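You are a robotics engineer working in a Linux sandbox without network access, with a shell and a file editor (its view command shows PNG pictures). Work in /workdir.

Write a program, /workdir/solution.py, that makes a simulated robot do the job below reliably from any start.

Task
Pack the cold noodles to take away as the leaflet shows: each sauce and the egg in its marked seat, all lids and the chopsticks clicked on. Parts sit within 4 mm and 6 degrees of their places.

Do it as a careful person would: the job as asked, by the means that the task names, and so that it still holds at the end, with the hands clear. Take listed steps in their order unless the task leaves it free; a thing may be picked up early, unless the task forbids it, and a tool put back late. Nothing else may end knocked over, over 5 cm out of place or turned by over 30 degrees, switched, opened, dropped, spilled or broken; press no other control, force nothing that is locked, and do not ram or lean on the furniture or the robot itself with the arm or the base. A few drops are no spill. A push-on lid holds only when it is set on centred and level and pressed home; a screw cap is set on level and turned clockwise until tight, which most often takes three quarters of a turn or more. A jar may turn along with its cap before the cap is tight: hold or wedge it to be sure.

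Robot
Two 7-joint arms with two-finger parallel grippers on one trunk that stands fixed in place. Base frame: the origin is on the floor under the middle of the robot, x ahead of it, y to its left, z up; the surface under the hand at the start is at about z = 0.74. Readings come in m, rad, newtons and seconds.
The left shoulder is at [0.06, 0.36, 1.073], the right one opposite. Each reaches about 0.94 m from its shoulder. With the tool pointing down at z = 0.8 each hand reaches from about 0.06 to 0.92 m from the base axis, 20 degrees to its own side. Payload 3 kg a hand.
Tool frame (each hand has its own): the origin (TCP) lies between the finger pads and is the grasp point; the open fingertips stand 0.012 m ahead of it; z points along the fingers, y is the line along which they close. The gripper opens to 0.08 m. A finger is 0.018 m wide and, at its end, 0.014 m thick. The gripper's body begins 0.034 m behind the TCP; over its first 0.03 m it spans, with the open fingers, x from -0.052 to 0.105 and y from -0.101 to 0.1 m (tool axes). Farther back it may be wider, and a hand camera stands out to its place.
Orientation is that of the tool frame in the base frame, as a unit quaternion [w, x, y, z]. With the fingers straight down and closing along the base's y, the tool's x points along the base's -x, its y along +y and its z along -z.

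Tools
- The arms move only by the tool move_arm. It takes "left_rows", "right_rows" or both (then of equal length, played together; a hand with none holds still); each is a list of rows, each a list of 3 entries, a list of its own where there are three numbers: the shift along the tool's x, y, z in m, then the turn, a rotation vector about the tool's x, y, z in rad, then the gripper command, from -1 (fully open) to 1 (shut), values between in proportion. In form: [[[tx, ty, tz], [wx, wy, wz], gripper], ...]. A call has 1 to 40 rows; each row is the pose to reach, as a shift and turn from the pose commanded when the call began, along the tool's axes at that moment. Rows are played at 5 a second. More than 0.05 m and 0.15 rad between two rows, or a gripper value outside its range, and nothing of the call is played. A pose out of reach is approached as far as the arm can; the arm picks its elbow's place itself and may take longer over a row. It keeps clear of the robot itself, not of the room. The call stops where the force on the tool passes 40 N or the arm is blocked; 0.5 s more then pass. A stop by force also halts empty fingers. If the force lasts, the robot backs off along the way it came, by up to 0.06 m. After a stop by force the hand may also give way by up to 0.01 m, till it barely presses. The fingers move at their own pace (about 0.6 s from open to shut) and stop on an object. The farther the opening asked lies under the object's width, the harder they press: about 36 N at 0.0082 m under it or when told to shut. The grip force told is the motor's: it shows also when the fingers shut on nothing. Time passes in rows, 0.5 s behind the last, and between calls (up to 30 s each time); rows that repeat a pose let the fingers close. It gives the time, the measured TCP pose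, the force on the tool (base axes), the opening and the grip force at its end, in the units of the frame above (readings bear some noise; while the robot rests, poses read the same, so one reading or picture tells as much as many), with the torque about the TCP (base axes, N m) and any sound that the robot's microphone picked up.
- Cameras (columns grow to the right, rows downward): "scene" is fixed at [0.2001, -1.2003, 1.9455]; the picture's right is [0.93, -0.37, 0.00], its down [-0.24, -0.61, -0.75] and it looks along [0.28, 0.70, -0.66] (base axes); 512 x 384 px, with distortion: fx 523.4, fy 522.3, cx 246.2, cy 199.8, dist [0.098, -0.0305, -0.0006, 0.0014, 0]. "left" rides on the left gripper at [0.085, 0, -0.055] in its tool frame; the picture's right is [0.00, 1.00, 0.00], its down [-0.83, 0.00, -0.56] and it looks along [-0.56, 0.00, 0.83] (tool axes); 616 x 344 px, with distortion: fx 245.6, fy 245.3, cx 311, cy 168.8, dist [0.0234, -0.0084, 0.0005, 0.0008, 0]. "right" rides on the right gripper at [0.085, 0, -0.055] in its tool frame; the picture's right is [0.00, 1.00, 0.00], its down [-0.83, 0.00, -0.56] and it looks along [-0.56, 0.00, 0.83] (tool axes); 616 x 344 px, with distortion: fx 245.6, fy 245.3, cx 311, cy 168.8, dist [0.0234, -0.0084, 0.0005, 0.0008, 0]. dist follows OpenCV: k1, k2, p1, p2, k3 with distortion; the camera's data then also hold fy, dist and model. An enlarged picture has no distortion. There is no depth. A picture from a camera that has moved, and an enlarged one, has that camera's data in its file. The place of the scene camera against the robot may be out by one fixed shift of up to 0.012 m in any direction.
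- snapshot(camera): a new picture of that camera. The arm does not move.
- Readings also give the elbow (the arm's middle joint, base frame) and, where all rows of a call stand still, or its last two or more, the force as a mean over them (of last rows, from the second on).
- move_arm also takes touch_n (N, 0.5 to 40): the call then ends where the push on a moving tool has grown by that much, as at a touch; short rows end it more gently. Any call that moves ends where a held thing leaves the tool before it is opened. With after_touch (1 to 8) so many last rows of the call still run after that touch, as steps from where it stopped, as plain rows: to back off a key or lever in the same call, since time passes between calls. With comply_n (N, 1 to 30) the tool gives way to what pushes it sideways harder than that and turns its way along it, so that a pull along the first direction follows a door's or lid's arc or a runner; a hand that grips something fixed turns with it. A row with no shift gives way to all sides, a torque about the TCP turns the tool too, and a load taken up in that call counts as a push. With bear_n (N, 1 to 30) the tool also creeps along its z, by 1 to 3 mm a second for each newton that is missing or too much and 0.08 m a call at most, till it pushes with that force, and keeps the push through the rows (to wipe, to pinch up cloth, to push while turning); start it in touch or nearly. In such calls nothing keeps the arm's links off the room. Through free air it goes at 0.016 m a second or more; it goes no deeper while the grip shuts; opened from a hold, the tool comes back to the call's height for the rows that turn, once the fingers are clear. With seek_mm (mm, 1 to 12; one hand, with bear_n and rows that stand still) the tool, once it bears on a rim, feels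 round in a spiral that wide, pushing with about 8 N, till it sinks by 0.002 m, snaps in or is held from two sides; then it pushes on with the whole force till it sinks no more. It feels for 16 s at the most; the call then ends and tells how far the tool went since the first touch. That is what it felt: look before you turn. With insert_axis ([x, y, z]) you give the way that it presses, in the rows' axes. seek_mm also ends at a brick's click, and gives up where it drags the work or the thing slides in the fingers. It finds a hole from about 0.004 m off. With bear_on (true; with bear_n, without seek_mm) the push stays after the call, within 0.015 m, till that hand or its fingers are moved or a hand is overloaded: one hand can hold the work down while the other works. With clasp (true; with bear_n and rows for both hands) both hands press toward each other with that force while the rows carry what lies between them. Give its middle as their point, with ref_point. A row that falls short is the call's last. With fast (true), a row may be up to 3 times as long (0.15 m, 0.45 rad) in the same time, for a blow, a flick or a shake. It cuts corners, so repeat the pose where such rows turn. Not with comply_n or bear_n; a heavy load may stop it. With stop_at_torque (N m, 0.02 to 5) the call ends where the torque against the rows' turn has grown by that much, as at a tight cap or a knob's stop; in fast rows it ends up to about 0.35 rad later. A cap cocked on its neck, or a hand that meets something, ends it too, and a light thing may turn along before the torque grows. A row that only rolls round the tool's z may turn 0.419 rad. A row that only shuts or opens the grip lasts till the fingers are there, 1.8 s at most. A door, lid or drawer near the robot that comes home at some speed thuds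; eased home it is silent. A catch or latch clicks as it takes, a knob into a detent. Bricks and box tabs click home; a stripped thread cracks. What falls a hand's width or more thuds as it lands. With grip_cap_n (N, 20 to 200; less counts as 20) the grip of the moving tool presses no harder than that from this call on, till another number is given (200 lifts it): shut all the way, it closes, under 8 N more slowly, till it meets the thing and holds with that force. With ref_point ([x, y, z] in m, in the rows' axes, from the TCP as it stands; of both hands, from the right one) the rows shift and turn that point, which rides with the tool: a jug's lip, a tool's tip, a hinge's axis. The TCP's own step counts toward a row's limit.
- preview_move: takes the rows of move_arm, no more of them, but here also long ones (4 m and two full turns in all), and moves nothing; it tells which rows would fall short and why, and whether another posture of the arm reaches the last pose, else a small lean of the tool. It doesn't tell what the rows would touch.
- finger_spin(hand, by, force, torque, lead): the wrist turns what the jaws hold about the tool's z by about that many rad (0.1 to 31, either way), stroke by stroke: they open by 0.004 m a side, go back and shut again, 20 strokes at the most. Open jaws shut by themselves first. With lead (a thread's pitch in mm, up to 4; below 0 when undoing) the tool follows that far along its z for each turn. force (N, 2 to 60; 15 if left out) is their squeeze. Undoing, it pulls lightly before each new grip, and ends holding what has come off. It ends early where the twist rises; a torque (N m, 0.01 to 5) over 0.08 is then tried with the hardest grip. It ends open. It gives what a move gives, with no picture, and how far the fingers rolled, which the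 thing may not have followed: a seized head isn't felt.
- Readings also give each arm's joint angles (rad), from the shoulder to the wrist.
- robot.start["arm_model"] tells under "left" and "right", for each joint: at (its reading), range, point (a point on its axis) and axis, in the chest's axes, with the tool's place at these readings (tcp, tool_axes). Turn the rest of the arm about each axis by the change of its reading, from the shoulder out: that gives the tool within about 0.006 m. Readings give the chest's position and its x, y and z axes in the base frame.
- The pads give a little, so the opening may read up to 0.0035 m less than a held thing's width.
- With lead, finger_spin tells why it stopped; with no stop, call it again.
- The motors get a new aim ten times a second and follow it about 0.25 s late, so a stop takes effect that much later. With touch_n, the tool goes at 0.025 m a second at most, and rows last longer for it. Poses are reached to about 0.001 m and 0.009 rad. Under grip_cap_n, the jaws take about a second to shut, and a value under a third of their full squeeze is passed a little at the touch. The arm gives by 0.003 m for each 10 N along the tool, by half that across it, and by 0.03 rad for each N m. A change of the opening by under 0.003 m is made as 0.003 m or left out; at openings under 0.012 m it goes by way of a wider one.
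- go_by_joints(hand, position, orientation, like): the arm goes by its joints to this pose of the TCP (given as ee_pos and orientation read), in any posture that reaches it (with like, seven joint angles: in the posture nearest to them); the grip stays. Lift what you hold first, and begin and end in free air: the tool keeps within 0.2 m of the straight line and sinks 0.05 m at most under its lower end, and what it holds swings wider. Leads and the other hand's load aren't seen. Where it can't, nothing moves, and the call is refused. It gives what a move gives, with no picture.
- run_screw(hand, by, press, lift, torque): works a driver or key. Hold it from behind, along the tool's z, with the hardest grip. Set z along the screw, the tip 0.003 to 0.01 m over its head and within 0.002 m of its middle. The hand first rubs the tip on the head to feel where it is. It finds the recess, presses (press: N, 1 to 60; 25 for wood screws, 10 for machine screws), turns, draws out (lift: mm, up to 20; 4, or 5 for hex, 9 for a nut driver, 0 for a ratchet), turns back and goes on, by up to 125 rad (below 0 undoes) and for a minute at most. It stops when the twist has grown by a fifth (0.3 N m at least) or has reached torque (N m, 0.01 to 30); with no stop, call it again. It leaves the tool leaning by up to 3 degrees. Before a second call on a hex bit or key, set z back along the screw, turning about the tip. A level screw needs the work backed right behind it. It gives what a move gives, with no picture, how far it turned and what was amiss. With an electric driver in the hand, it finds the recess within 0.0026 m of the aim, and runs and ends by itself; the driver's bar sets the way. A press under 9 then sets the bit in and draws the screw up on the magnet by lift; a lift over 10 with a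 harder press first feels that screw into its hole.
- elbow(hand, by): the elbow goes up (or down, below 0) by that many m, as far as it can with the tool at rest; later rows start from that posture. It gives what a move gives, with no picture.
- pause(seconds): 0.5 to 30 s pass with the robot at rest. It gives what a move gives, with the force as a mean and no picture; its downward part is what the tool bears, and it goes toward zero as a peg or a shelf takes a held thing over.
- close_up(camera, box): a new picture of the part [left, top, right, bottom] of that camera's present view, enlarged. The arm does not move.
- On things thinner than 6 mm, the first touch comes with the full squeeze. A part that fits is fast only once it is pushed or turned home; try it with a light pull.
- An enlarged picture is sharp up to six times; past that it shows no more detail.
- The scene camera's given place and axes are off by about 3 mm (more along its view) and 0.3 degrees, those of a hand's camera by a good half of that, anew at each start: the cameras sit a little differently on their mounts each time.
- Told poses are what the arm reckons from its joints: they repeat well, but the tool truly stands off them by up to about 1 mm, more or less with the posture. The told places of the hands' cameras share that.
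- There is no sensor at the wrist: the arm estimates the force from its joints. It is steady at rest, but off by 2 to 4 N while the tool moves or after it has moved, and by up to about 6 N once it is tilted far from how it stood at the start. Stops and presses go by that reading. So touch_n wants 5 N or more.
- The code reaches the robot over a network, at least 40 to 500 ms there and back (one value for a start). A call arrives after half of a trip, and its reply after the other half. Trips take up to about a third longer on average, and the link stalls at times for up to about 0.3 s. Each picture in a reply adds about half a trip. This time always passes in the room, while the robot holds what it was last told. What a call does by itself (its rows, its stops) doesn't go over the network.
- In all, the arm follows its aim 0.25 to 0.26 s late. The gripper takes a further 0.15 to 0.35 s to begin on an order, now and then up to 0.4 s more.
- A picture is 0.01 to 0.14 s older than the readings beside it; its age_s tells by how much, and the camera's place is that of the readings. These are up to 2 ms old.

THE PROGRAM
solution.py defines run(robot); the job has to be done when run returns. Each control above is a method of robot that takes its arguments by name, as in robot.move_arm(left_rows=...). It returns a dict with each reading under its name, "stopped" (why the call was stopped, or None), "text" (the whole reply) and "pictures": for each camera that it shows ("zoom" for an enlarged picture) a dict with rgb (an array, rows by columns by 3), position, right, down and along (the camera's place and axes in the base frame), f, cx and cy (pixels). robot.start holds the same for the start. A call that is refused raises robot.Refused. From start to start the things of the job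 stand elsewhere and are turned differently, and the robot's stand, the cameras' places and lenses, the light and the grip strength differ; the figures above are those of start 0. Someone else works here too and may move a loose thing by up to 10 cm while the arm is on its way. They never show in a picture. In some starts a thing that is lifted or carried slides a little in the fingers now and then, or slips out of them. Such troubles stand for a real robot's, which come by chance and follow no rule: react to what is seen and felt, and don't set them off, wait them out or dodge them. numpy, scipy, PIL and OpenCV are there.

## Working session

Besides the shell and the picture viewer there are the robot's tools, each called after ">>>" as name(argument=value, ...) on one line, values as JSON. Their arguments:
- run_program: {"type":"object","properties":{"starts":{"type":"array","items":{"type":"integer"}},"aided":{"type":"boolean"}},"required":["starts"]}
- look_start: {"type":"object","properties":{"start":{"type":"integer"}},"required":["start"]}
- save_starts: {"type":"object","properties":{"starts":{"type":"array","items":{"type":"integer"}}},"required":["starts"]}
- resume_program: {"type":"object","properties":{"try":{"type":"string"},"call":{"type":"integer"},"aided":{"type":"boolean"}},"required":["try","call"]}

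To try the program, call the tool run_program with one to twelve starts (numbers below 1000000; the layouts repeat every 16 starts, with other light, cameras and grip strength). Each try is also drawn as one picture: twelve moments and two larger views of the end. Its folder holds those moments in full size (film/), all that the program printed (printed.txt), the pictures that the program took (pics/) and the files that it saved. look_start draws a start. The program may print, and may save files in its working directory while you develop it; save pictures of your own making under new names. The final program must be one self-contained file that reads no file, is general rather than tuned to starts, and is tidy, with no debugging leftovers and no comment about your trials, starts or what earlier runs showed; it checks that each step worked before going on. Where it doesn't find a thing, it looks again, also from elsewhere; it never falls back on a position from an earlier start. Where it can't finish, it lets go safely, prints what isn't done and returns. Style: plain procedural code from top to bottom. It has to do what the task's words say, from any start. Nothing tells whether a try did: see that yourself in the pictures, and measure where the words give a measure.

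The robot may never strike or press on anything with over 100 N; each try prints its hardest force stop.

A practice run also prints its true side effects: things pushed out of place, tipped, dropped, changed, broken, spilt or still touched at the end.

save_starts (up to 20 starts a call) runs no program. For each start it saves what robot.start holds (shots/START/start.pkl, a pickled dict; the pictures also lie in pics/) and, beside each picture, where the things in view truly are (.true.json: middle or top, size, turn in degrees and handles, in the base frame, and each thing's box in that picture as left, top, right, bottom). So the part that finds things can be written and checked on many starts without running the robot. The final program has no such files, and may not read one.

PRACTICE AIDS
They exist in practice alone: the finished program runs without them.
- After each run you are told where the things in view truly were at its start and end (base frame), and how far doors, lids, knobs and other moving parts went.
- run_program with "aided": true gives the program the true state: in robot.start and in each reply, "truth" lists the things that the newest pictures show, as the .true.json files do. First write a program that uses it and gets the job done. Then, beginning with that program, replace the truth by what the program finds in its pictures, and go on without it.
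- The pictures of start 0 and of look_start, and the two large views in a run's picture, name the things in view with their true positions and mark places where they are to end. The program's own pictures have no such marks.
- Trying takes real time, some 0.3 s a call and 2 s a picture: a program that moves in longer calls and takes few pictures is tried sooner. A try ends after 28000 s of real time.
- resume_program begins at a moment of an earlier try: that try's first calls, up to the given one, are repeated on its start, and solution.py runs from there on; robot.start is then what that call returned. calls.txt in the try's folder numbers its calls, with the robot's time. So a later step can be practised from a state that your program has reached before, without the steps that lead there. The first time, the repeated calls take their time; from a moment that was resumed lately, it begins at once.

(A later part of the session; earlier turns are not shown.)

View /workdir/v/a.png

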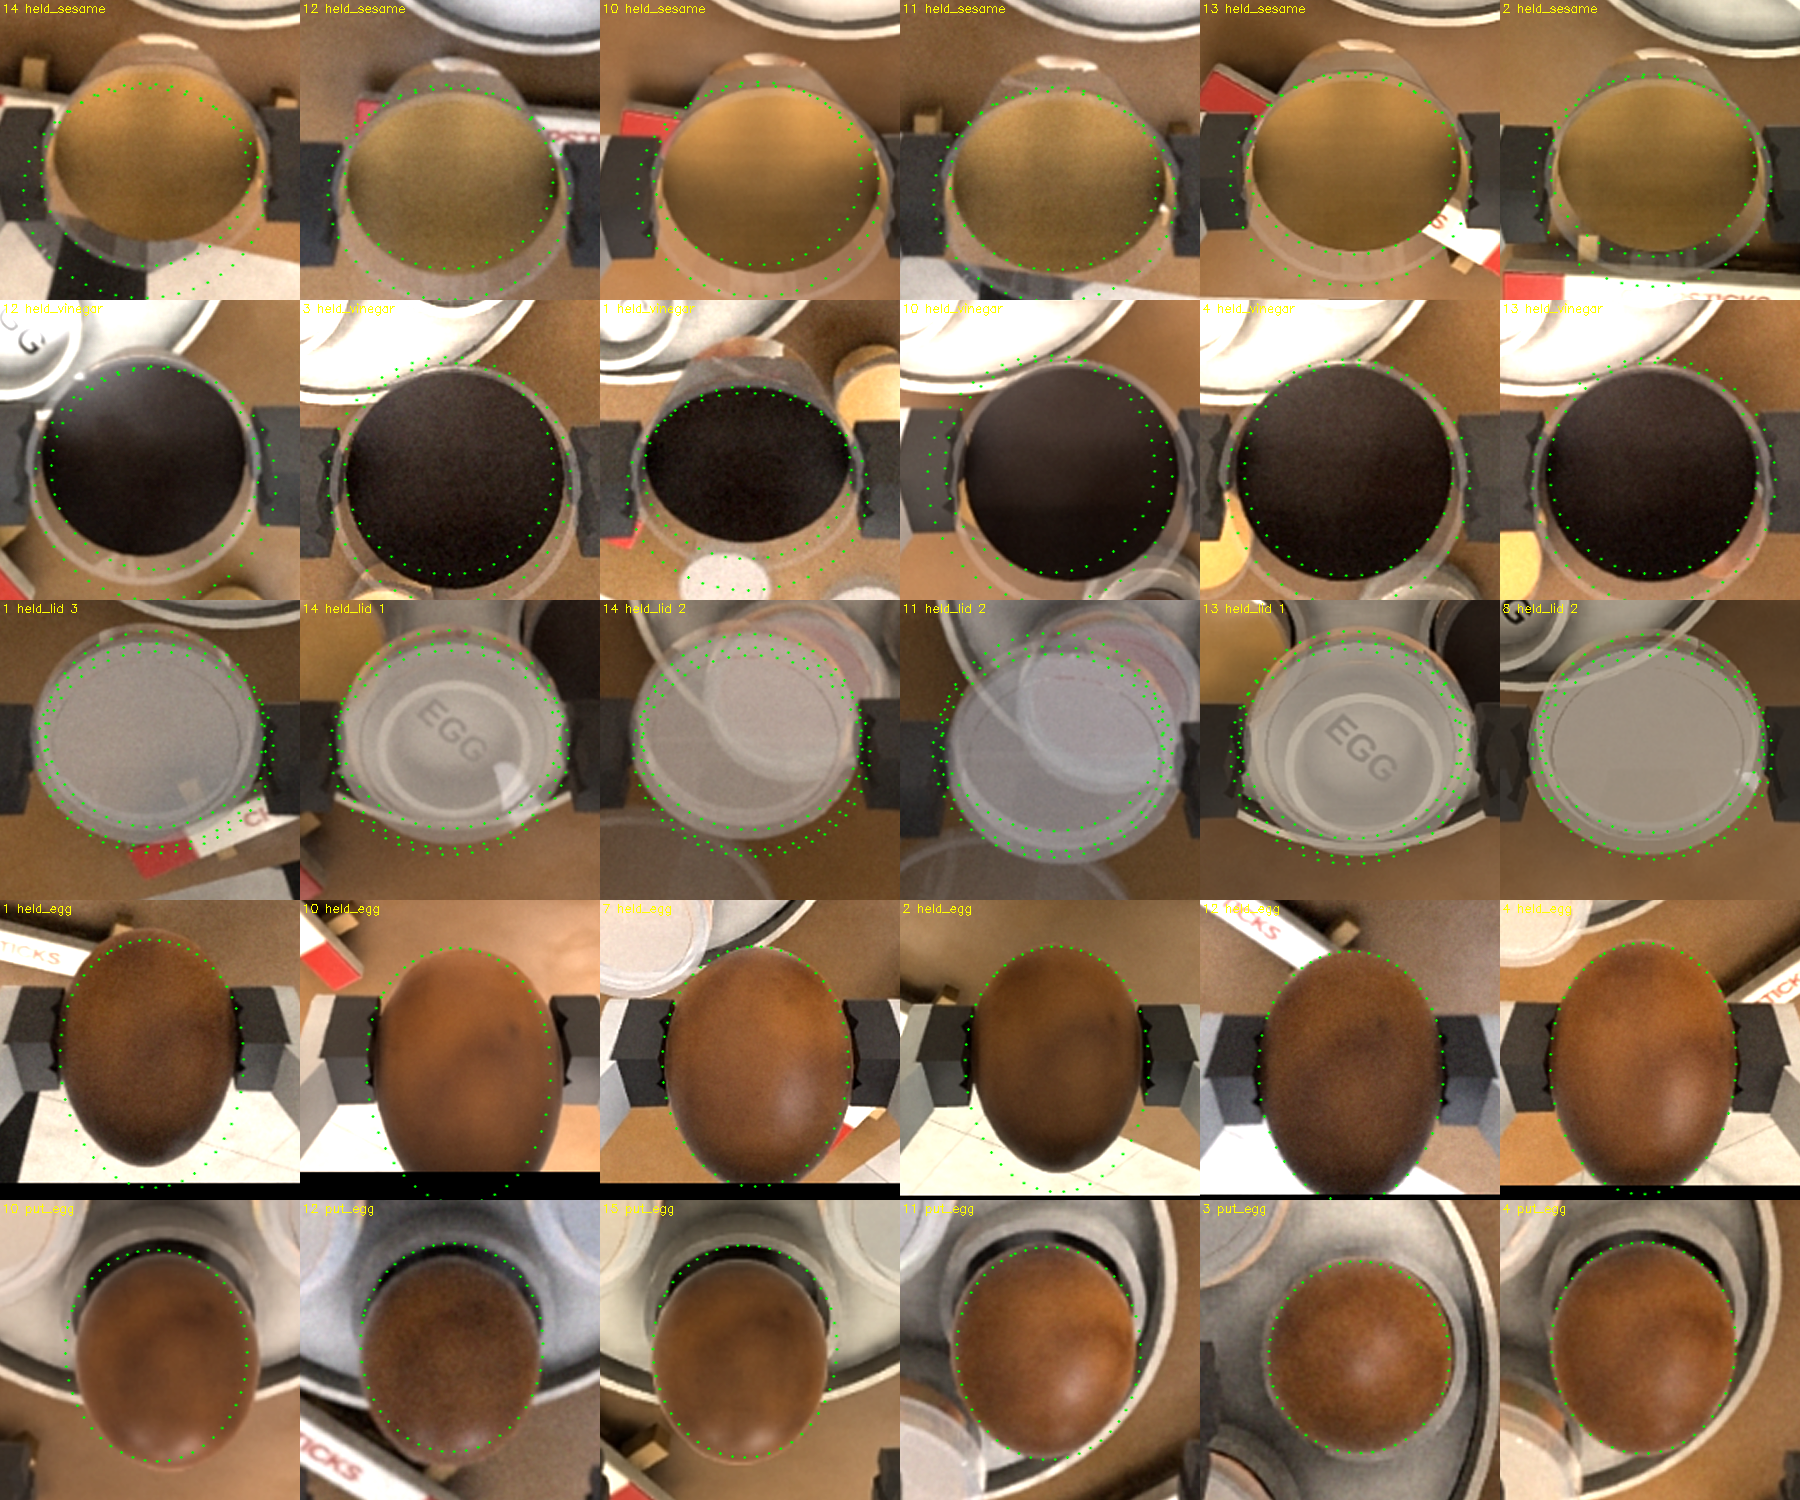

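```bash
cd /workdir && ls && wc -l src/*.py *.py && cat src/head.py src/motion.py
```

```text
base.py
data.py
e1.py
e2.py
e3.py
explore1.py
meas.py
mont.py
pics
runs
shots
solution.py
src
start0
t1.py
t2.py
t3.py
t_phys.py
t_plan.py
v
   39 src/head.py
  107 src/motion.py
  108 src/plan.py
  170 src/see.py
   47 base.py
   28 data.py
   12 e1.py
   22 e2.py
   44 e3.py
   25 explore1.py
   20 meas.py
   13 mont.py
  394 solution.py
   15 t1.py
   96 t2.py
    7 t3.py
   44 t_phys.py
   45 t_plan.py
 1236 total
import numpy as np
import cv2
from scipy.spatial.transform import Rotation

TABLE = 0.74
SHOULDER = {'left': np.array([0.06, 0.36, 1.073]), 'right': np.array([0.06, -0.36, 1.073])}
OWN_SIDE = {'left': 1, 'right': -1}
OTHER = {'left': 'right', 'right': 'left'}
UP = np.array([0.0, 0.0, 1.0])

SAUCES = ('chilli', 'vinegar', 'sesame')
LIDS = ('lid 1', 'lid 2', 'lid 3')
SEAT_ANGLE = {'vinegar': 45, 'chilli': 135, 'sesame': 225, 'egg': 315}
SEAT_CIRCLE = 0.042     # from the insert's middle to a seat's
SEAT_FLOOR = 0.004      # heights of a part's foot over the foot of the part that takes it
BOWL_LEDGE = 0.052
LID_ON_CUP = 0.0255
DOME_ON_BOWL = 0.057
DOME_ROOF = 0.058
CLIP_OFFSET = 0.0152    # from the dome's middle to a clip's

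# Radius and height of each kind of part.
SIZE = {'bowl': (0.076, 0.062), 'insert': (0.072, 0.016), 'cup': (0.0235, 0.030), 'lid': (0.0262, 0.009),
        'egg': (0.021, 0.054), 'stand': (0.030, 0.015), 'dome': (0.080, 0.070), 'pack': (0.012, 0.010)}
# Finger openings: to come down round a part, to hold it, and to let it go.
OPENINGS = {'insert': (0.058, 0.038, 0.054), 'cup': (0.064, 0.040, 0.052), 'lid': (0.068, 0.046, 0.057),
            'egg': (0.058, 0.0388, 0.048), 'dome': (0.052, 0.023, 0.045), 'pack': (0.038, 0.012, 0.030)}

state = {}   # the robot, its last reply and what each hand was last told
world = {}   # name -> (middle of the part's foot, yaw in degrees)


class Trouble(Exception):
    """A step cannot be finished."""


def kind_of(name):
    return 'cup' if name in SAUCES else name.split()[0]

# ---------------------------------------------------------------- moving the arms
# A hand's attitude is (yaw, lean) in degrees: yaw about the vertical, and lean about the line
# along which the fingers close, positive where it raises the hand's camera.

def frame(yaw, lean):
    return Rotation.from_euler('ZY', [yaw, 180 + lean], degrees=True).as_matrix()


def heading(angle):
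    return np.array([np.cos(np.radians(angle)), np.sin(np.radians(angle)), 0.0])


def wrap(angle, period=360):
    return (angle + period / 2) % period - period / 2


def at_height(p, z):
    return np.array([p[0], p[1], z])


def tool_pose(hand):
    w, x, y, z = state['reading'][hand + '_orientation']
    return np.array(state['reading'][hand + '_ee_pos']), Rotation.from_quat([x, y, z, w]).as_matrix()


def reach_left(hand, p, yaw, lean):
    """What the arm has to spare at a pose: stretch (m), wrist roll and wrist bend (degrees)."""
    axes = frame(yaw, lean)
    out = at_height(p - SHOULDER[hand], 0)
    out /= np.linalg.norm(out)
    front = out
    for _ in range(3):
        span = p - 0.207 * axes[:, 2] - 0.088 * front - SHOULDER[hand]
        length = np.linalg.norm(span)
        elbow = np.arccos(min(1.0, (length ** 2 + 0.3928 ** 2 - 0.3266 ** 2) / (2 * length * 0.3928)))
        pitch = np.arcsin(span[2] / length) - elbow - 0.211
        forearm = np.cos(pitch) * at_height(span, 0) / np.linalg.norm(span[:2]) + np.sin(pitch) * UP
        front = forearm - (forearm @ axes[:, 2]) * axes[:, 2]
        bend = np.degrees(np.arcsin(min(1.0, np.linalg.norm(front))))
        front /= np.linalg.norm(front)
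    plain = yaw - np.degrees(np.arctan2(out[1], out[0]))
    extra = wrap(np.degrees(np.arctan2(-front @ axes[:, 1], -front @ axes[:, 0])) - plain)
    roll = OWN_SIDE[hand] * (plain + extra)
    return 0.7194 - length, min(122 - roll, 214 + roll), bend if abs(extra) < 70 else 0.0


def play(hand, poses, **options):
    """Sends one call: poses are (place, axes) in the base frame. Returns the reply."""
    arm = state[hand]
    p, axes = arm['aim']
    grip = float(np.clip(1 - arm['opening'] / 0.04, -1, 1))
    rows = [[(axes.T @ (q - p)).tolist(), Rotation.from_matrix(axes.T @ turn).as_rotvec().tolist(), grip]
            for q, turn in poses]
    reply = state['reading'] = state['robot'].move_arm(**{hand + '_rows': rows}, **options)
    state['clicks'] += 'snap' in reply['text'] or 'click' in reply['text']
    arm['aim'] = tool_pose(hand) if reply['stopped'] or 'out of reach' in reply['text'] else poses[-1]
    return reply


def move(hand, p, yaw=None, lean=None, opening=None, speed=0.2, pull_in=False, **options):
    """Straight, eased move. With pull_in, the way bends toward the shoulder to stay in reach."""
    arm = state[hand]
    start = arm['aim'][0]
    was = np.array([arm['yaw'], arm['lean']])
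    goal = np.array([arm['yaw'] if yaw is None else yaw, arm['lean'] if lean is None else lean])
    if opening is not None:
        arm['opening'] = opening
    count = int(np.ceil(max(np.linalg.norm(p - start) / speed * 5 + 1, np.linalg.norm(goal - was) / 5.6 + 1)))
    ramp = np.minimum(np.minimum(np.arange(count) + 1, count - np.arange(count)), 2)
    poses = []
    for t in np.cumsum(ramp) / ramp.sum():
        q, attitude = start + t * (p - start), was + t * (goal - was)
        if pull_in and t < 1:
            inward = at_height(SHOULDER[hand] - q, 0)
            lack = min(0.015, 0.2 * t, 0.2 * (1 - t)) - reach_left(hand, q, *attitude)[0]
            q = q + max(0.0, lack) * inward / np.linalg.norm(inward)
        poses.append((q, frame(*attitude)))
    arm['yaw'], arm['lean'] = goal
    for first in range(0, count, 25):
        reply = play(hand, poses[first:first + 25], **options)
        if reply['stopped']:
            break
    return reply


def set_fingers(hand, opening, **options):
    state[hand]['opening'] = opening
    reply = play(hand, [state[hand]['aim']] * 4, **options)
    return reply[hand + '_grip_width'], reply[hand + '_finger_force']


def travel(hand, p, yaw, lean, opening=None, speed=0.2, height=0.95):
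    """Up to a safe height, across, and down."""
    here = state[hand]['aim'][0]
    if here[2] < height - 0.003:
        move(hand, at_height(here, height), speed=speed, pull_in=True)
    reply = move(hand, at_height(p, max(p[2], height)), yaw, lean, opening, speed, pull_in=True)
    if p[2] < height and not reply['stopped']:
        reply = move(hand, p, speed=speed)
    return reply


def park(hand):
    spot = np.array([0.5, 0.47 * OWN_SIDE[hand], 1.02])
    if np.linalg.norm(tool_pose(hand)[0] - spot) > 0.02:
        travel(hand, spot, state[hand]['yaw'], 0)
```

```bash
cd /workdir && cat src/plan.py src/see.py
```

```text
# ---------------------------------------------------------------- choosing a grasp

def hand_points(opening):
    """Points on the outside of the hand, in the tool frame."""
    points = [(x, side * (opening / 2 + y), z) for side in (-1, 1) for x in (-0.0085, 0, 0.0085)
              for y, z in ((0, 0.012), (0.014, 0.012), (0, 0), (0.014, 0), (0.016, -0.008), (0.021, -0.015),
                           (0.026, -0.022))]
    points += [(side * x, y, z) for side in (-1, 1) for y in np.linspace(-0.102, 0.102, 13)
               for x, z in ((0.02, -0.034), (0.025, -0.045), (0.028, -0.1))]
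    points += [(x, y, z) for y in (-0.014, 0.014)
               for x, z in ((-0.054, -0.04), (-0.054, -0.08), (0.097, -0.046), (0.074, -0.059), (0.113, -0.068))]
    points += [(*(0.055 * heading(a)[:2]), -0.105) for a in range(0, 360, 45)]
    return np.array(points)


def obstacles(skip):
    """The known things as upright cylinders: rows of x, y, radius, top."""
    rows = []
    for name, (foot, yaw) in world.items():
        if name not in skip:
            radius, height = SIZE[kind_of(name)]
            for along in np.linspace(-0.085, 0.085, 9) if name == 'pack' else [0]:
                rows.append((*(foot + along * heading(yaw))[:2], radius, foot[2] + height))
    return np.array(rows)


def pose_cost(hand, p, yaw, lean, points, things):
    """Grows as the arm nears its limits or the hand nears other things; infinite where the pose won't do."""
    if not -270 < OWN_SIDE[hand] * yaw < 150:
        return np.inf
    stretch, roll, bend = reach_left(hand, p, yaw, lean)
    if stretch < 0.002 or roll < 4 or bend < 12:
        return np.inf
    q = p + points @ frame(yaw, lean).T
    beside = np.hypot(q[:, None, 0] - things[:, 0], q[:, None, 1] - things[:, 1]) - things[:, 2]
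    gaps = np.maximum(beside, q[:, None, 2] - things[:, 3]).min(axis=0)
    if gaps.min() < 0.001:
        return np.inf
    near = np.maximum(0, 1 - np.array([stretch / 0.025, roll / 25, bend / 25]))
    return ((near ** 2).sum() + 2 * (np.maximum(0, 1 - gaps / 0.012) ** 2).sum()
            + 0.05 * np.maximum(0, 1 - gaps / 0.03).sum() + 0.0005 * abs(OWN_SIDE[hand] * yaw + 140))


def tip_drop(lean):
    """How far the fingers' lowest edge lies under the TCP."""
    return 0.012 * np.cos(np.radians(lean)) + 0.007 * np.sin(np.radians(lean))


def grips(kind):
    """The hand's yaws against a part that are worth trying; None where any yaw will do."""
    return {'insert': (45, 135, 225, 315), 'dome': (90, 270), 'pack': (0, 180)}.get(kind, (None,))


def grip_point(kind, foot, yaw, lean):
    """Where the TCP is when it holds a part whose foot is there."""
    if kind == 'egg':
        return foot + 0.023 * UP - 0.005 * frame(yaw, lean)[:, 2]
    back, tips = {'insert': (0.0025, 0.0065), 'cup': (0, 0.015), 'lid': (0, 0.0015),
                  'dome': (CLIP_OFFSET, DOME_ROOF + 0.002), 'pack': (0.032, 0.0015)}[kind]
    return foot + back * heading(yaw) + (tips + tip_drop(lean)) * UP


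def best_yaw(hand, kind, place, grip, lean, opening, things):
    """(cost, yaw) of the best way to hold a part at a place."""
    yaws = np.arange(-270, 270, 4) if grip is None else place[1] + grip + np.array([-720, -360, 0, 360])
    points = hand_points(opening)
    return min((pose_cost(hand, grip_point(kind, place[0], yaw, lean), yaw, lean, points, things), yaw)
               for yaw in yaws)


def choose_grasp(name, goal, under=(), hands=('right', 'left')):
    """The best hand, lean and yaws that both take a part up and set it at the goal, or None."""
    kind = kind_of(name)
    wide, _, loose = OPENINGS[kind]
    around_part = obstacles([name, *under] if world[name][0][2] > TABLE + 0.03 else [name])
    around_goal = obstacles([name, *under])
    if world[name][0][2] > TABLE + 0.03:
        wide = loose + 0.003
    best = None
    for hand in hands:
        for lean in range(5, 50, 5):
            for grip in grips(kind):
                cost, put_yaw = best_yaw(hand, kind, goal, grip, lean, loose, around_goal)
                if cost < np.inf:
                    more, take_yaw = best_yaw(hand, kind, world[name], grip, lean, wide, around_part)
                    cost += more + ((lean - 20) / 35) ** 2
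                if cost < (best['cost'] if best else np.inf):
                    best = dict(cost=cost, hand=hand, lean=lean, take_yaw=take_yaw, put_yaw=put_yaw, wide=wide)
    return best


def choose_press(spot, yaws, opening, skip):
    """The best (hand, yaw, lean, TCP) to press straight down on a spot with the fingertips."""
    things, points = obstacles(skip), hand_points(opening)
    options = []
    for hand in ('right', 'left'):
        for lean in range(0, 45, 5):
            for yaw in yaws:
                slope = np.radians(lean)
                p = spot + tip_drop(lean) * UP + (0.012 * np.sin(slope) - 0.007 * np.cos(slope)) * heading(yaw)
                cost = pose_cost(hand, p - 0.003 * UP, yaw, lean, points, things) + (lean / 40) ** 2
                options.append((cost + 0.3 * (hand != state['busy']) + 0.002 * abs(yaw - state[hand]['yaw']),
                                hand, yaw, lean, p))
    best = min(options, key=lambda option: option[0])
    if best[0] == np.inf:
        raise Trouble('no hand reaches the spot to press')
    return best[1:]


# ---------------------------------------------------------------- measuring parts in pictures
# An outline is a part's sharp edges as rows of: point (3); outward normal (3); whether the inside is
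# brighter (1), darker (-1) or either (0); and whether it shows on the near side (1), the far (-1) or both (0).

def circle(radius, height, sign, side=0, middle=(0, 0, 0)):
    normals = np.array([heading(a) for a in np.linspace(0, 360, int(24 + 900 * radius), endpoint=False)])
    return np.c_[middle + radius * normals + height * UP, normals, np.tile([sign, side], (len(normals), 1))]


def oblong(length, width, height, sign, middle=(0, 0, 0)):
    rows = []
    for angle, out, across in ((0, length, width), (90, width, length), (180, length, width), (270, width, length)):
        for t in np.linspace(-1, 1, int(4 + 250 * across)) * (across / 2 - 0.0015):
            rows.append((*(middle + out / 2 * heading(angle) + t * heading(angle + 90) + height * UP),
                         *heading(angle), sign, 0))
    return np.array(rows)


OUTLINES = {
    'bowl': np.vstack([circle(0.076, 0.062, 1), circle(0.073, 0.062, -1)]),
    'insert': np.vstack([circle(0.072, 0.004, 1)]
                        + [circle(radius, 0.016, sign, 0, SEAT_CIRCLE * heading(angle))
                           for angle in SEAT_ANGLE.values() for radius, sign in ((0.025, 1), (0.022, -1))]),
    'cup': np.vstack([circle(0.0215, 0.024, 0), circle(0.0235, 0.030, 0, -1)]),
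    'lid': np.vstack([circle(0.0243, 0.008, 0), circle(0.026, 0.008, 0, -1), circle(0.026, 0, 0, 1)]),
    'stand': np.vstack([circle(0.030, 0.004, 1), circle(0.027, 0.015, 1), circle(0.020, 0.015, -1)]),
    'dome': np.vstack([circle(0.073, 0.056, 0), circle(0.079, 0.002, 0, 1)]
                      + [oblong(0.032, 0.008, 0.070, 1, (0, side * CLIP_OFFSET, 0)) for side in (-1, 1)]),
    'pack': oblong(0.19, 0.02, 0.01, 0),
}


def project(view, points):
    """The pixels at which a picture shows points of the base frame."""
    d = points - view['position']
    depth = np.maximum(d @ view['along'], 0.005)
    x, y = d @ view['right'] / depth, d @ view['down'] / depth
    k1, k2, p1, p2, k3 = view['dist']
    r2 = np.minimum(x * x + y * y, 2.5)
    scale = 1 + r2 * (k1 + r2 * (k2 + r2 * k3))
    return np.stack([view['f'] * (x * scale + 2 * p1 * x * y + p2 * (r2 + 2 * x * x)) + view['cx'],
                     view['fy'] * (y * scale + 2 * p2 * x * y + p1 * (r2 + 2 * y * y)) + view['cy']], axis=-1)


def sample(image, pixels):
    return cv2.remap(image, pixels.astype(np.float32), None, cv2.INTER_LINEAR)


def hide(view, mask, points):
    """Clears the part of a mask that the points' hull covers."""
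    hull = cv2.convexHull(np.clip(project(view, points), -2000, 2000).round().astype(np.int32))
    cv2.fillConvexPoly(mask, hull, 0)
    cv2.polylines(mask, [hull], True, 0, 5)


def prepare(view, p, axes, opening):
    """Adds a smoothed picture, its grain and the mask of what the fingers leave free."""
    view['image'] = cv2.GaussianBlur(view['rgb'].astype(np.float32), (0, 0), 0.8)
    view['grain'] = float(np.median(np.linalg.norm(np.diff(view['image'], axis=1), axis=2)))
    view['free'] = np.zeros(view['rgb'].shape[:2], np.float32)
    view['free'][3:-3, 3:-3] = 1
    for side in (-1, 1):
        finger = [(x, side * (opening / 2 + y), z) for x in (-0.01, 0.01)
                  for y, z in ((-0.001, 0.013), (0.015, 0.013), (-0.001, -0.012), (0.018, -0.008))]
        shank = [(x, side * (opening / 2 + y), z) for x in (-0.011, 0.011)
                 for y, z in ((0.002, -0.008), (0.018, -0.008), (0.034, -0.03), (0.034, -0.045), (0.002, -0.045))]
        hide(view, view['free'], p + np.array(finger) @ axes.T)
        hide(view, view['free'], p + np.array(shank) @ axes.T)
    return view


def turned(pose):
    """A measured pose is the foot's place, the tilt as a level rotation vector, and the yaw (both in degrees)."""
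    return (Rotation.from_rotvec([*pose[3:5], 0], degrees=True) * Rotation.from_euler('z', pose[5], degrees=True))


def egg_outline(eye):
    """The egg's rim as seen from a point in its own frame: a blunt and a pointed half of an ellipsoid."""
    rows = []
    for half, side in ((0.0235, -1), (0.0305, 1)):
        radii = np.array([0.0205, 0.0205, half])
        sight = (eye - 0.0235 * UP) / radii
        first = np.cross(sight, [1.0, 0.1, 0.01])
        second = np.cross(sight, first)
        for angle in range(0, 360, 7):
            way = heading(angle)[:2] @ [first / np.linalg.norm(first), second / np.linalg.norm(second)]
            unit = sight / (sight @ sight) + np.sqrt(1 - 1 / (sight @ sight)) * way
            if unit[2] * side > 0:
                rows.append((*(unit * radii + 0.0235 * UP), *(unit / radii / np.linalg.norm(unit / radii)), 0, 0))
    return np.array(rows)


def fit(view, kind, pose, slack, free=None, reach=(4, 3, 2, 1.5, 1.5)):
    """Moves a part's outline onto the picture's edges, held near the given pose by its six slacks.
    Returns the pose and the share of the outline that then lies on an edge."""
    free = view['free'] if free is None else free
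    start, pose, slack = np.array(pose, float), np.array(pose, float), np.array(slack, float)
    for window in reach:
        turn = turned(pose)
        outline = egg_outline(turn.inv().apply(view['position'] - pose[:3])) if kind == 'egg' else OUTLINES[kind]
        points, outward = pose[:3] + turn.apply(outline[:, :3]), turn.apply(outline[:, 3:6])
        pixels = project(view, points)
        course = np.cross(outward, points - view['position'] if kind == 'egg' else turn.apply(UP))
        normals = (project(view, points + 1e-4 * course) - pixels)[:, ::-1] * [1, -1]
        normals *= np.sign((normals * (project(view, points + 1e-4 * outward) - pixels)).sum(axis=1))[:, None]
        normals /= np.linalg.norm(normals, axis=1)[:, None] + 1e-12

        steps = np.arange(-window - 1, window + 1.1, 0.5)
        probes = pixels[:, None] + steps[:, None] * normals[:, None]
        facing = ((view['position'] - points) * outward).sum(axis=1)
        seen = (sample(free, pixels[:, None])[:, 0] > 0.99) & (facing * outline[:, 7] >= 0)
        profile = sample(view['image'], probes)
        fall = profile[:, :-2] - profile[:, 2:]
        signed = outline[:, 6:7] * (fall @ [0.3, 0.6, 0.75])
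        strength = np.where(outline[:, 6:7] == 0, np.linalg.norm(fall, axis=2), signed) / view['grain']
        before, here, after = strength[:, :-2], strength[:, 1:-1], strength[:, 2:]
        merit = np.sqrt(np.maximum(here, 0)) * np.exp(-0.5 * (steps[2:-2] / window) ** 2)
        merit *= (here >= before) & (here > after) & (here > 2.5)
        best = np.arange(len(points)), merit.argmax(axis=1)
        before, here, after = before[best], here[best], after[best]
        offset = steps[2:-2][best[1]] + 0.25 * (after - before) / np.maximum(2 * here - before - after, 1e-6)
        trust = seen * (merit[best] > 0) * np.clip(here / 8, 0, 1)

        slopes = []
        for nudge in np.diag(slack) * 0.01:
            moved = project(view, (pose + nudge)[:3] + turned(pose + nudge).apply(outline[:, :3]))
            slopes.append(((moved - pixels) * normals).sum(axis=1) / 0.01)
        slopes, drift = np.array(slopes).T, (pose - start) / np.maximum(slack, 1e-9)
        step = np.zeros(6)
        for spread in (window / 2, window / 3, window / 4):
            weight = 0.3 * trust / (1 + ((offset - slopes @ step) / spread) ** 2) ** 2
            step = np.linalg.solve(slopes.T @ (weight[:, None] * slopes) + np.eye(6),
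                                   slopes.T @ (weight * offset) - drift)
        pose += step * slack
    on_edge = (trust > 0.4) & (np.abs(offset - slopes @ step) < 0.8)
    return pose, on_edge.sum() / max(seen.sum(), 0.4 * len(seen))


def search(view, outline, middle, span, yaws, free=None, count=1):
    """Slides a level outline over the view from above, up to span (x, y) from the middle.
    Returns the best places as (score, pose)."""
    free = view['free'] if free is None else free
    outline = outline[outline[:, 7] == 0]
    cell = np.clip((view['position'][2] - middle[2]) / 200, 0.0008, 0.002)
    border = int(np.hypot(outline[:, 0], outline[:, 1]).max() / cell) + 2
    half = (np.array(span) / cell).astype(int)
    xs, ys = (middle[k] + cell * np.arange(-half[k] - border, half[k] + border + 1) for k in (0, 1))
    score, seen = np.zeros((2, len(yaws), 2 * half[0] + 1, 2 * half[1] + 1), np.float32)
    for height in np.unique(outline[:, 2]):
        pixels = project(view, np.stack(np.meshgrid(xs, ys, [middle[2] + height], indexing='ij'), axis=-1)[:, :, 0])
        plan, shown = sample(view['image'], pixels), cv2.erode(sample(free, pixels), np.ones((3, 3)))
        gx, gy = (cv2.Sobel(plan, cv2.CV_32F, *order) / (8 * view['grain']) for order in ((0, 1), (1, 0)))
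        xx, xy, yy = (cv2.GaussianBlur(g.sum(axis=2), (0, 0), 0.7) for g in (gx * gx, gx * gy, gy * gy))
        cosine, sine = shown * (xx - yy) / (xx + yy + 6), shown * 2 * xy / (xx + yy + 6)
        for k, yaw in enumerate(yaws):
            for row in outline[outline[:, 2] == height][::2]:
                i, j = border + np.round((row[0] * heading(yaw) + row[1] * heading(yaw + 90))[:2] / cell).astype(int)
                part = np.s_[i:i + score.shape[1], j:j + score.shape[2]]
                twice = 2 * (np.radians(yaw) + np.arctan2(row[4], row[3]))
                score[k] += np.float32(np.cos(twice)) * cosine[part] + np.float32(np.sin(twice)) * sine[part]
                seen[k] += shown[part]
    score /= np.maximum(seen, 0.3 * len(outline))
    found, top = [], score.max(axis=0)
    for _ in range(count):
        i, j = np.unravel_index(top.argmax(), top.shape)
        found.append((top[i, j], np.array([xs[i + border], ys[j + border], middle[2], 0, 0,
                                           yaws[score[:, i, j].argmax()]])))
        cv2.circle(top, (int(j), int(i)), int(0.015 / cell), -1, -1)
    return found
```

```bash
cd /workdir && cat t_phys.py t2.py data.py e1.py e2.py mont.py
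```

```text
def truth(name):
    return [(t['centre'],t['yaw'],t['tilt']) for t in state['reading'].get('truth',[]) if t['name']==name]
def save(name,pic):
    import pickle
    cv2.imwrite(name+'.png',pic['rgb'][:,:,::-1]); pickle.dump(pic,open(name+'.pkl','wb'))
def snap(h,name):
    r=state['robot'].snapshot(camera=h); save(name,r['pictures'][h]); state['reading']['truth']=r.get('truth',[])
def tell(tag,h):
    r=state['reading']
    extra=[l for l in r['text'].split('\n') if not l.startswith(('left_','right_','chest','time','left j','right j'))]
    a=state[h]
    print(tag,r['time'],h,r[h+'_ee_pos'],'F',r[h+'_contact_force'],'w',r[h+'_grip_width'],r[h+'_finger_force'],'aim',np.round(a['aim'][0],4),'q6,7',r[h+'_joint angles'][5:],'%.3f %.0f'%reach_left(h,tool_pose(h)[0],a['yaw'],a['lean'])[:2],extra)
class Spy:
    def __init__(s,r): s.r=r; s.start=r.start; s.Refused=r.Refused
    def __getattr__(s,n):
        f=getattr(s.r,n)
        def g(**k):
            r=f(**k)
            for l in r['text'].split('\n'):
                if 'heard' in l or 'out of reach' in l or 'stopped' in l or 'left the' in l: print('   >>',n,r.get('time'),l[:220])
            return r
        return g
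def init(robot):
    robot=Spy(robot)
    state.update(robot=robot,reading=robot.start,clicks=0)
    for h in ('left','right'):
        R=tool_pose(h)[1]; yaw=np.degrees(np.arctan2(-R[0,1],R[1,1])); q=robot.start[h+'_joint angles']
        guess=(q[6]-q[0]-q[2])*OWN_SIDE[h]*180/np.pi
        state[h]=dict(yaw=guess+wrap(yaw-guess),lean=np.degrees(np.arcsin(R[2,0])),opening=robot.start[h+'_grip_width'],aim=tool_pose(h))
def seatpos(c,yaw,k):
    return c+0.042*heading(yaw+{'vinegar':45,'chilli':135,'sesame':225,'egg':315}[k])
NAMES={'takeaway bowl':'bowl','sauce insert':'insert','chilli oil cup':'chilli','vinegar cup':'vinegar','sesame paste cup':'sesame','tea egg':'egg','dome lid':'dome','chopstick pack':'pack','cup lid':'lid','egg stand':'stand'}
def tfoot(t):
    return np.array(t['centre'])-UP*t['size'][2]/2
def record(h,tag,**kw):
    import pickle
    r=state['robot'].snapshot(camera=h); n=state['n']=state.get('n',0)+1
    pickle.dump(dict(pic=r['pictures'][h],truth=r['truth'],hand=h,tool=tool_pose(h),arm=dict(state[h]),width=state['reading'][h+'_grip_width'],world=dict(world),tag=tag,**kw),open('%03d_%s.pkl'%(n,tag.replace(' ','')),'wb'))
    return r['truth']
def tget(T,name):
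    c=[t for t in T if NAMES.get(t['name'])==name.split()[0]]
    if not c: return None
    if name in world: c.sort(key=lambda t:np.linalg.norm(tfoot(t)-world[name][0]))
    t=c[0]; return tfoot(t),t['yaw'],t['tilt']
def use(h):
    state['busy']=h; park(OTHER[h])
def seat(k):
    return world['insert'][0]+SEAT_FLOOR*UP+SEAT_CIRCLE*heading(world['insert'][1]+SEAT_ANGLE[k])
def transfer(name,goal_fn,base,under=()):
    kind=kind_of(name); wide,shut,loose=OPENINGS[kind]
    for attempt in range(5):
        g=choose_grasp(name,goal_fn(),under); print('PLAN',name,{k:(round(float(v),2) if k!='hand' else v) for k,v in g.items()} if g else None)
        if not g: raise Trouble(name)
        h,lean=g['hand'],g['lean']; use(h)
        p=grip_point(kind,world[name][0],g['take_yaw'],lean)
        travel(h,p+0.05*UP,g['take_yaw'],lean,g['wide'])
        t=tget(record(h,'hover_'+name),name)
        if t is None:
            T=state['robot'].snapshot(camera='scene')['truth']; t=tget(T,name)
        moved=np.linalg.norm(t[0]-world[name][0]); world[name]=t[:2]
        if moved>0.006: print('MOVED',name,moved,t); continue
        p=grip_point(kind,world[name][0],g['take_yaw'],lean)
        move(h,p+0.035*UP,speed=0.06)
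        t=tget(record(h,'near_'+name),name)
        if t is None: continue
        moved=np.linalg.norm(t[0]-world[name][0]); world[name]=t[:2]
        if moved>0.002: print('MOVED2',name,moved,t); continue
        move(h,p,speed=0.06); tell('down',h); w,f=set_fingers(h,shut); print('  grip',w,f)
        sh=shut
        for _ in range(4):
            if f>=3: break
            sh-=(5-f)/4200 if f>0.8 else 0.0008
            set_fingers(h,loose); w,f=set_fingers(h,sh); print('  regrip',sh,w,f)
        rel=frame(g['take_yaw'],lean).T@(world[name][0]-tool_pose(h)[0])
        goal=goal_fn(); q=grip_point(kind,goal[0],g['put_yaw'],lean)
        top=obstacles([name])[:,3].max(); height=top+0.015+(p-world[name][0])[2]
        view=at_height(q,height)+0.055*heading(g['put_yaw'])*(1.6 if kind=='insert' else 1 if kind in('cup','lid','egg') else 0)
        if not move(h,at_height(p,height),speed=0.12,pull_in=True)['stopped']: travel(h,view,g['put_yaw'],lean,speed=0.12,height=height)
        world[name]=(tool_pose(h)[0]+tool_pose(h)[1]@rel,goal[1])
        T=record(h,'held_'+name); t=tget(T,name)
        if t is None or state['reading'][h+'_finger_force']<1:
            print('LOST',name,t); tell('lost',h); travel(h,np.array([0.58,0.03*OWN_SIDE[h],1.05]),0,0,0.0); record(h,'lost_'+name); T=state['robot'].snapshot(camera='scene')['truth']; t=tget(T,name); print(t)
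            if t is None or t[2]>30: raise Trouble('fallen '+name)
            world[name]=t[:2]; continue
        rel2=tool_pose(h)[1].T@(t[0]-tool_pose(h)[0]); print('  slip',np.round((rel2-rel)*1000,1),'tilt',t[2],'w',state['reading'][h+'_grip_width'],state['reading'][h+'_finger_force'])
        for b in base:
            tb=tget(T,b)
            if tb is not None:
                if np.linalg.norm(tb[0]-world[b][0])>0.004: print('MOVED',b,tb[0]-world[b][0])
                world[b]=tb[:2]
        goal=goal_fn(); q=goal[0]-frame(g['put_yaw'],lean)@rel2
        move(h,at_height(q,height),speed=0.1)
        move(h,q+0.012*UP,speed=0.06); move(h,q-0.001*UP,speed=0.02); tell('set',h)
        set_fingers(h,loose); move(h,q+0.045*UP,speed=0.08)
        world[name]=goal
        t=tget(record(h,'put_'+name),name); print('  put',np.round((t[0]-goal[0])*1000,1),t[1:],goal[1])
        world[name]=t[:2]
        return
def press(spot,yaws,opening,skip):
    h,yaw,lean,p=choose_press(spot,yaws,opening,skip); use(h); n=state['clicks']
    travel(h,p+0.05*UP,yaw,lean,0.06,height=obstacles([])[:,3].max()+0.04); record(h,'prepress_'+skip[0]); set_fingers(h,opening)
    move(h,p+0.003*UP,speed=0.04)
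    for d in (0.006,0.010,0.014,0.018,0.021):
        move(h,p-d*UP,speed=0.015); tell('press %s %d'%(yaw,lean),h)
        if state['clicks']>n or state['reading']['stopped']: break
    move(h,p+0.04*UP,speed=0.06); print('  clicked',state['clicks']-n)
def run(robot):
    import sys
    out=sys.stdout; sys.stdout=open('log.txt','w')
    try: job(robot)
    finally: sys.stdout.close(); sys.stdout=out
def job(robot):
    init(robot); state['busy']='left'
    for h in ('left','right'):
        s=OWN_SIDE[h]; use(h)
        for k,(p,yaw,lean) in enumerate((((0.58,0.03*s,1.05),0,0),((0.70,0.2*s,1.0),-170*s,34))):
            travel(h,np.array(p),yaw,lean,0.0); T=record(h,'survey%d'%k)
            for t in T:
                n=NAMES.get(t['name'])
                if n=='lid':
                    if any(np.linalg.norm(world[l][0]-tfoot(t))<0.02 for l in LIDS if l in world): continue
                    n=([l for l in LIDS if l not in world]+[None])[0]
                if n: world[n]=(tfoot(t),t['yaw'])
    print('WORLD',{k:(np.round(v[0],3).tolist(),v[1]) for k,v in world.items()})
    try:
        transfer('insert',lambda:(world['bowl'][0]+BOWL_LEDGE*UP,world['bowl'][1]),['bowl'],['bowl'])
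        for k in SAUCES: transfer(k,lambda:(seat(k),0),['bowl','insert'],['insert'])
        for l,k in zip(sorted(LIDS,key=lambda l:-world[l][0][1]),SAUCES):
            transfer(l,lambda:(world[k][0]+LID_ON_CUP*UP,0),['bowl','insert',k],[k])
            press(world[l][0]+0.009*UP,np.arange(-270,270,10),0.0,[l,k])
        transfer('egg',lambda:(seat('egg'),0),['bowl','insert'],['insert'])
        transfer('dome',lambda:(world['bowl'][0]+DOME_ON_BOWL*UP,world['insert'][1]),['bowl'])
        ys=world['dome'][1]+90+np.arange(-360,361,180)
        press(world['dome'][0]+DOME_ROOF*UP,ys,0.045,['dome'])
        record(state['busy'],'pressed_dome')
        transfer('pack',lambda:(world['dome'][0]+(DOME_ROOF+0.009)*UP,world['dome'][1]),['dome'],['dome'])
        press(world['dome'][0]+(DOME_ROOF+0.012)*UP,ys,0.04,['pack','dome'])
        t=tget(record(state['busy'],'pressed_pack'),'pack'); print(t)
    except Trouble as e: print('TROUBLE',e)
    park('left'); park('right')
import pickle,glob,os,numpy as np,cv2
exec(''.join(open('src/%s.py'%n).read() for n in ('head','motion','plan','see')))
exec(open('t_phys.py').read())
from mont import mont
def load(f):
    d=pickle.load(open(f,'rb')); d['file']=f; d['run']=f.split('/')[1]
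    d['view']=prepare(dict(d['pic']),*d['tool'],d['width']); return d
def files(tag,runs='runs/0[12][2459]_*'):
    return sorted(f for f in glob.glob(runs+'/*_'+tag+'.pkl') if f.split('/')[1][:3] in('014','015','022') or runs!='runs/0[12][2459]_*')
def things(d,name):
    return [t for t in d['truth'] if NAMES.get(t['name'])==name]
def tpose(t): return np.array([*tfoot(t),0,0,t['yaw']])
def nearest(d,name):
    c=things(d,name.split()[0].rstrip('123')); 
    return min(c,key=lambda t:np.linalg.norm(tfoot(t)-d['tool'][0])) if c else None
def draw(d,items,centre=None,rad=0.05,size=300,mask=False):
    v=d['view']; im=v['rgb'][:,:,::-1].copy()
    if mask: im[v['free']<.5]//=2
    if centre is None: x0,y0,k,W,H=0,0,1.0,616,344
    else:
        c=project(v,np.array(centre)); r=v['f']*rad/((centre-v['position'])@v['along']); k=size/2/r; x0,y0=c-r; W=H=size
    im=cv2.warpAffine(im,np.array([[k,0,-x0*k],[0,k,-y0*k]]),(W,H),flags=cv2.INTER_CUBIC)
    im=np.clip(im*(110/max(40,im.mean())),0,255).astype(np.uint8)
    for kind,pose,col in items:
        T=turned(pose); o=egg_outline(T.inv().apply(v['position']-pose[:3])) if kind=='egg' else OUTLINES[kind]
        for p in (project(v,pose[:3]+T.apply(o[:,:3]))-[x0,y0])*k: cv2.circle(im,(int(round(p[0]*4)),int(round(p[1]*4))),3,col,-1,cv2.LINE_AA,2)
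    cv2.putText(im,d['run'][9:]+' '+d['tag'],(2,12),0,0.4,(0,255,255),1)
    return im
from data import *
import sys
ims=[]
for tag,name,kind,rad in (('held_sesame','sesame','cup',.034),('held_vinegar','vinegar','cup',.034),('held_lid*','lid','lid',.034),('held_egg','egg','egg',.034),('put_egg','egg','egg',.034)):
    R=[]
    for f in files(tag):
        d=load(f); t=nearest(d,name)
        if t is None or t['tilt']>10 or d['run']=='022_start16': continue
        p,q=fit(d['view'],kind,tpose(t),(.004,.004,.003,1e-3,1e-3,1e-3),reach=(6,4,3,2,1.5))
        R.append((q,draw(d,[(kind,p,(0,255,0))],np.array(t['centre']),rad)))
    R.sort(key=lambda r:r[0]); ims+=[r[1] for r in R[:6]]; print(tag,np.round([r[0] for r in R[:6]],2))
mont(ims,6,'v/a.png')
from data import *
# residuals of fits against truth, in the hand's level axes (back, side, up)
def resid(tag,name,kind,slack=(.004,.004,.003,1e-3,1e-3,3),show=False):
    E=[];ims=[]
    for f in files(tag):
        d=load(f); t=nearest(d,name)
        if t is None or d['run']=='022_start16' and int(f.split('/')[2][:3])>28: continue
        p0=tpose(t); sl=list(slack)
        if kind not in('insert','dome','pack'): sl[5]=1e-3
        p,q=fit(d['view'],kind,p0,sl,reach=(6,4,3,2,1.5))
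        y=d['arm']['yaw']; e=(p-p0)
        E.append([e[:3]@heading(y)*1000,e[:3]@heading(y+90)*1000,e[2]*1000,np.hypot(*e[3:5]),e[5],q])
        if show: ims.append(draw(d,[(kind,p,(0,255,0))],np.array(t['centre']),show))
    E=np.array(E); print('%-14s %-8s n=%d mean'%(tag,name,len(E)),E.mean(0).round(2),'sd',E.std(0).round(2),'qmin %.2f'%E[:,5].min())
    return ims
if __name__=='__main__':
    np.set_printoptions(suppress=True,linewidth=200)
    for tag,name,kind in (('hover_insert','insert','insert'),('held_insert','insert','insert'),('held_insert','bowl','bowl'),('put_insert','insert','insert'),('put_insert','bowl','bowl'),
      ('hover_chilli','chilli','cup'),('hover_vinegar','vinegar','cup'),('hover_sesame','sesame','cup'),('held_chilli','chilli','cup'),('held_vinegar','vinegar','cup'),('held_sesame','sesame','cup'),
      ('held_lid1','chilli','cup'),('held_lid2','vinegar','cup'),('held_lid3','sesame','cup'),('hover_lid*','lid','lid'),('held_lid*','lid','lid'),('hover_egg','egg','egg'),('held_egg','egg','egg'),('put_egg','egg','egg'),
      ('hover_dome','dome','dome'),('held_dome','dome','dome'),('held_dome','bowl','bowl'),('hover_pack','pack','pack'),('held_pack','pack','pack')):
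        resid(tag,name,kind)
import sys,cv2,numpy as np
def mont(ims,cols,out,scale=1.0):
    ims=[cv2.imread(i) if isinstance(i,str) else i for i in ims]
    ims=[cv2.resize(i,None,fx=scale,fy=scale,interpolation=cv2.INTER_AREA if scale<1 else cv2.INTER_CUBIC) for i in ims]
    h=max(i.shape[0] for i in ims);w=max(i.shape[1] for i in ims)
    rows=(len(ims)+cols-1)//cols
    M=np.zeros((rows*h,cols*w,3),np.uint8)
    for k,i in enumerate(ims):
        if i.ndim==2:i=cv2.cvtColor(i,cv2.COLOR_GRAY2BGR)
        M[k//cols*h:k//cols*h+i.shape[0],k%cols*w:k%cols*w+i.shape[1]]=i
    cv2.imwrite(out,M)
if __name__=='__main__':
    mont(sys.argv[4:],int(sys.argv[2]),sys.argv[1],float(sys.argv[3]))
```

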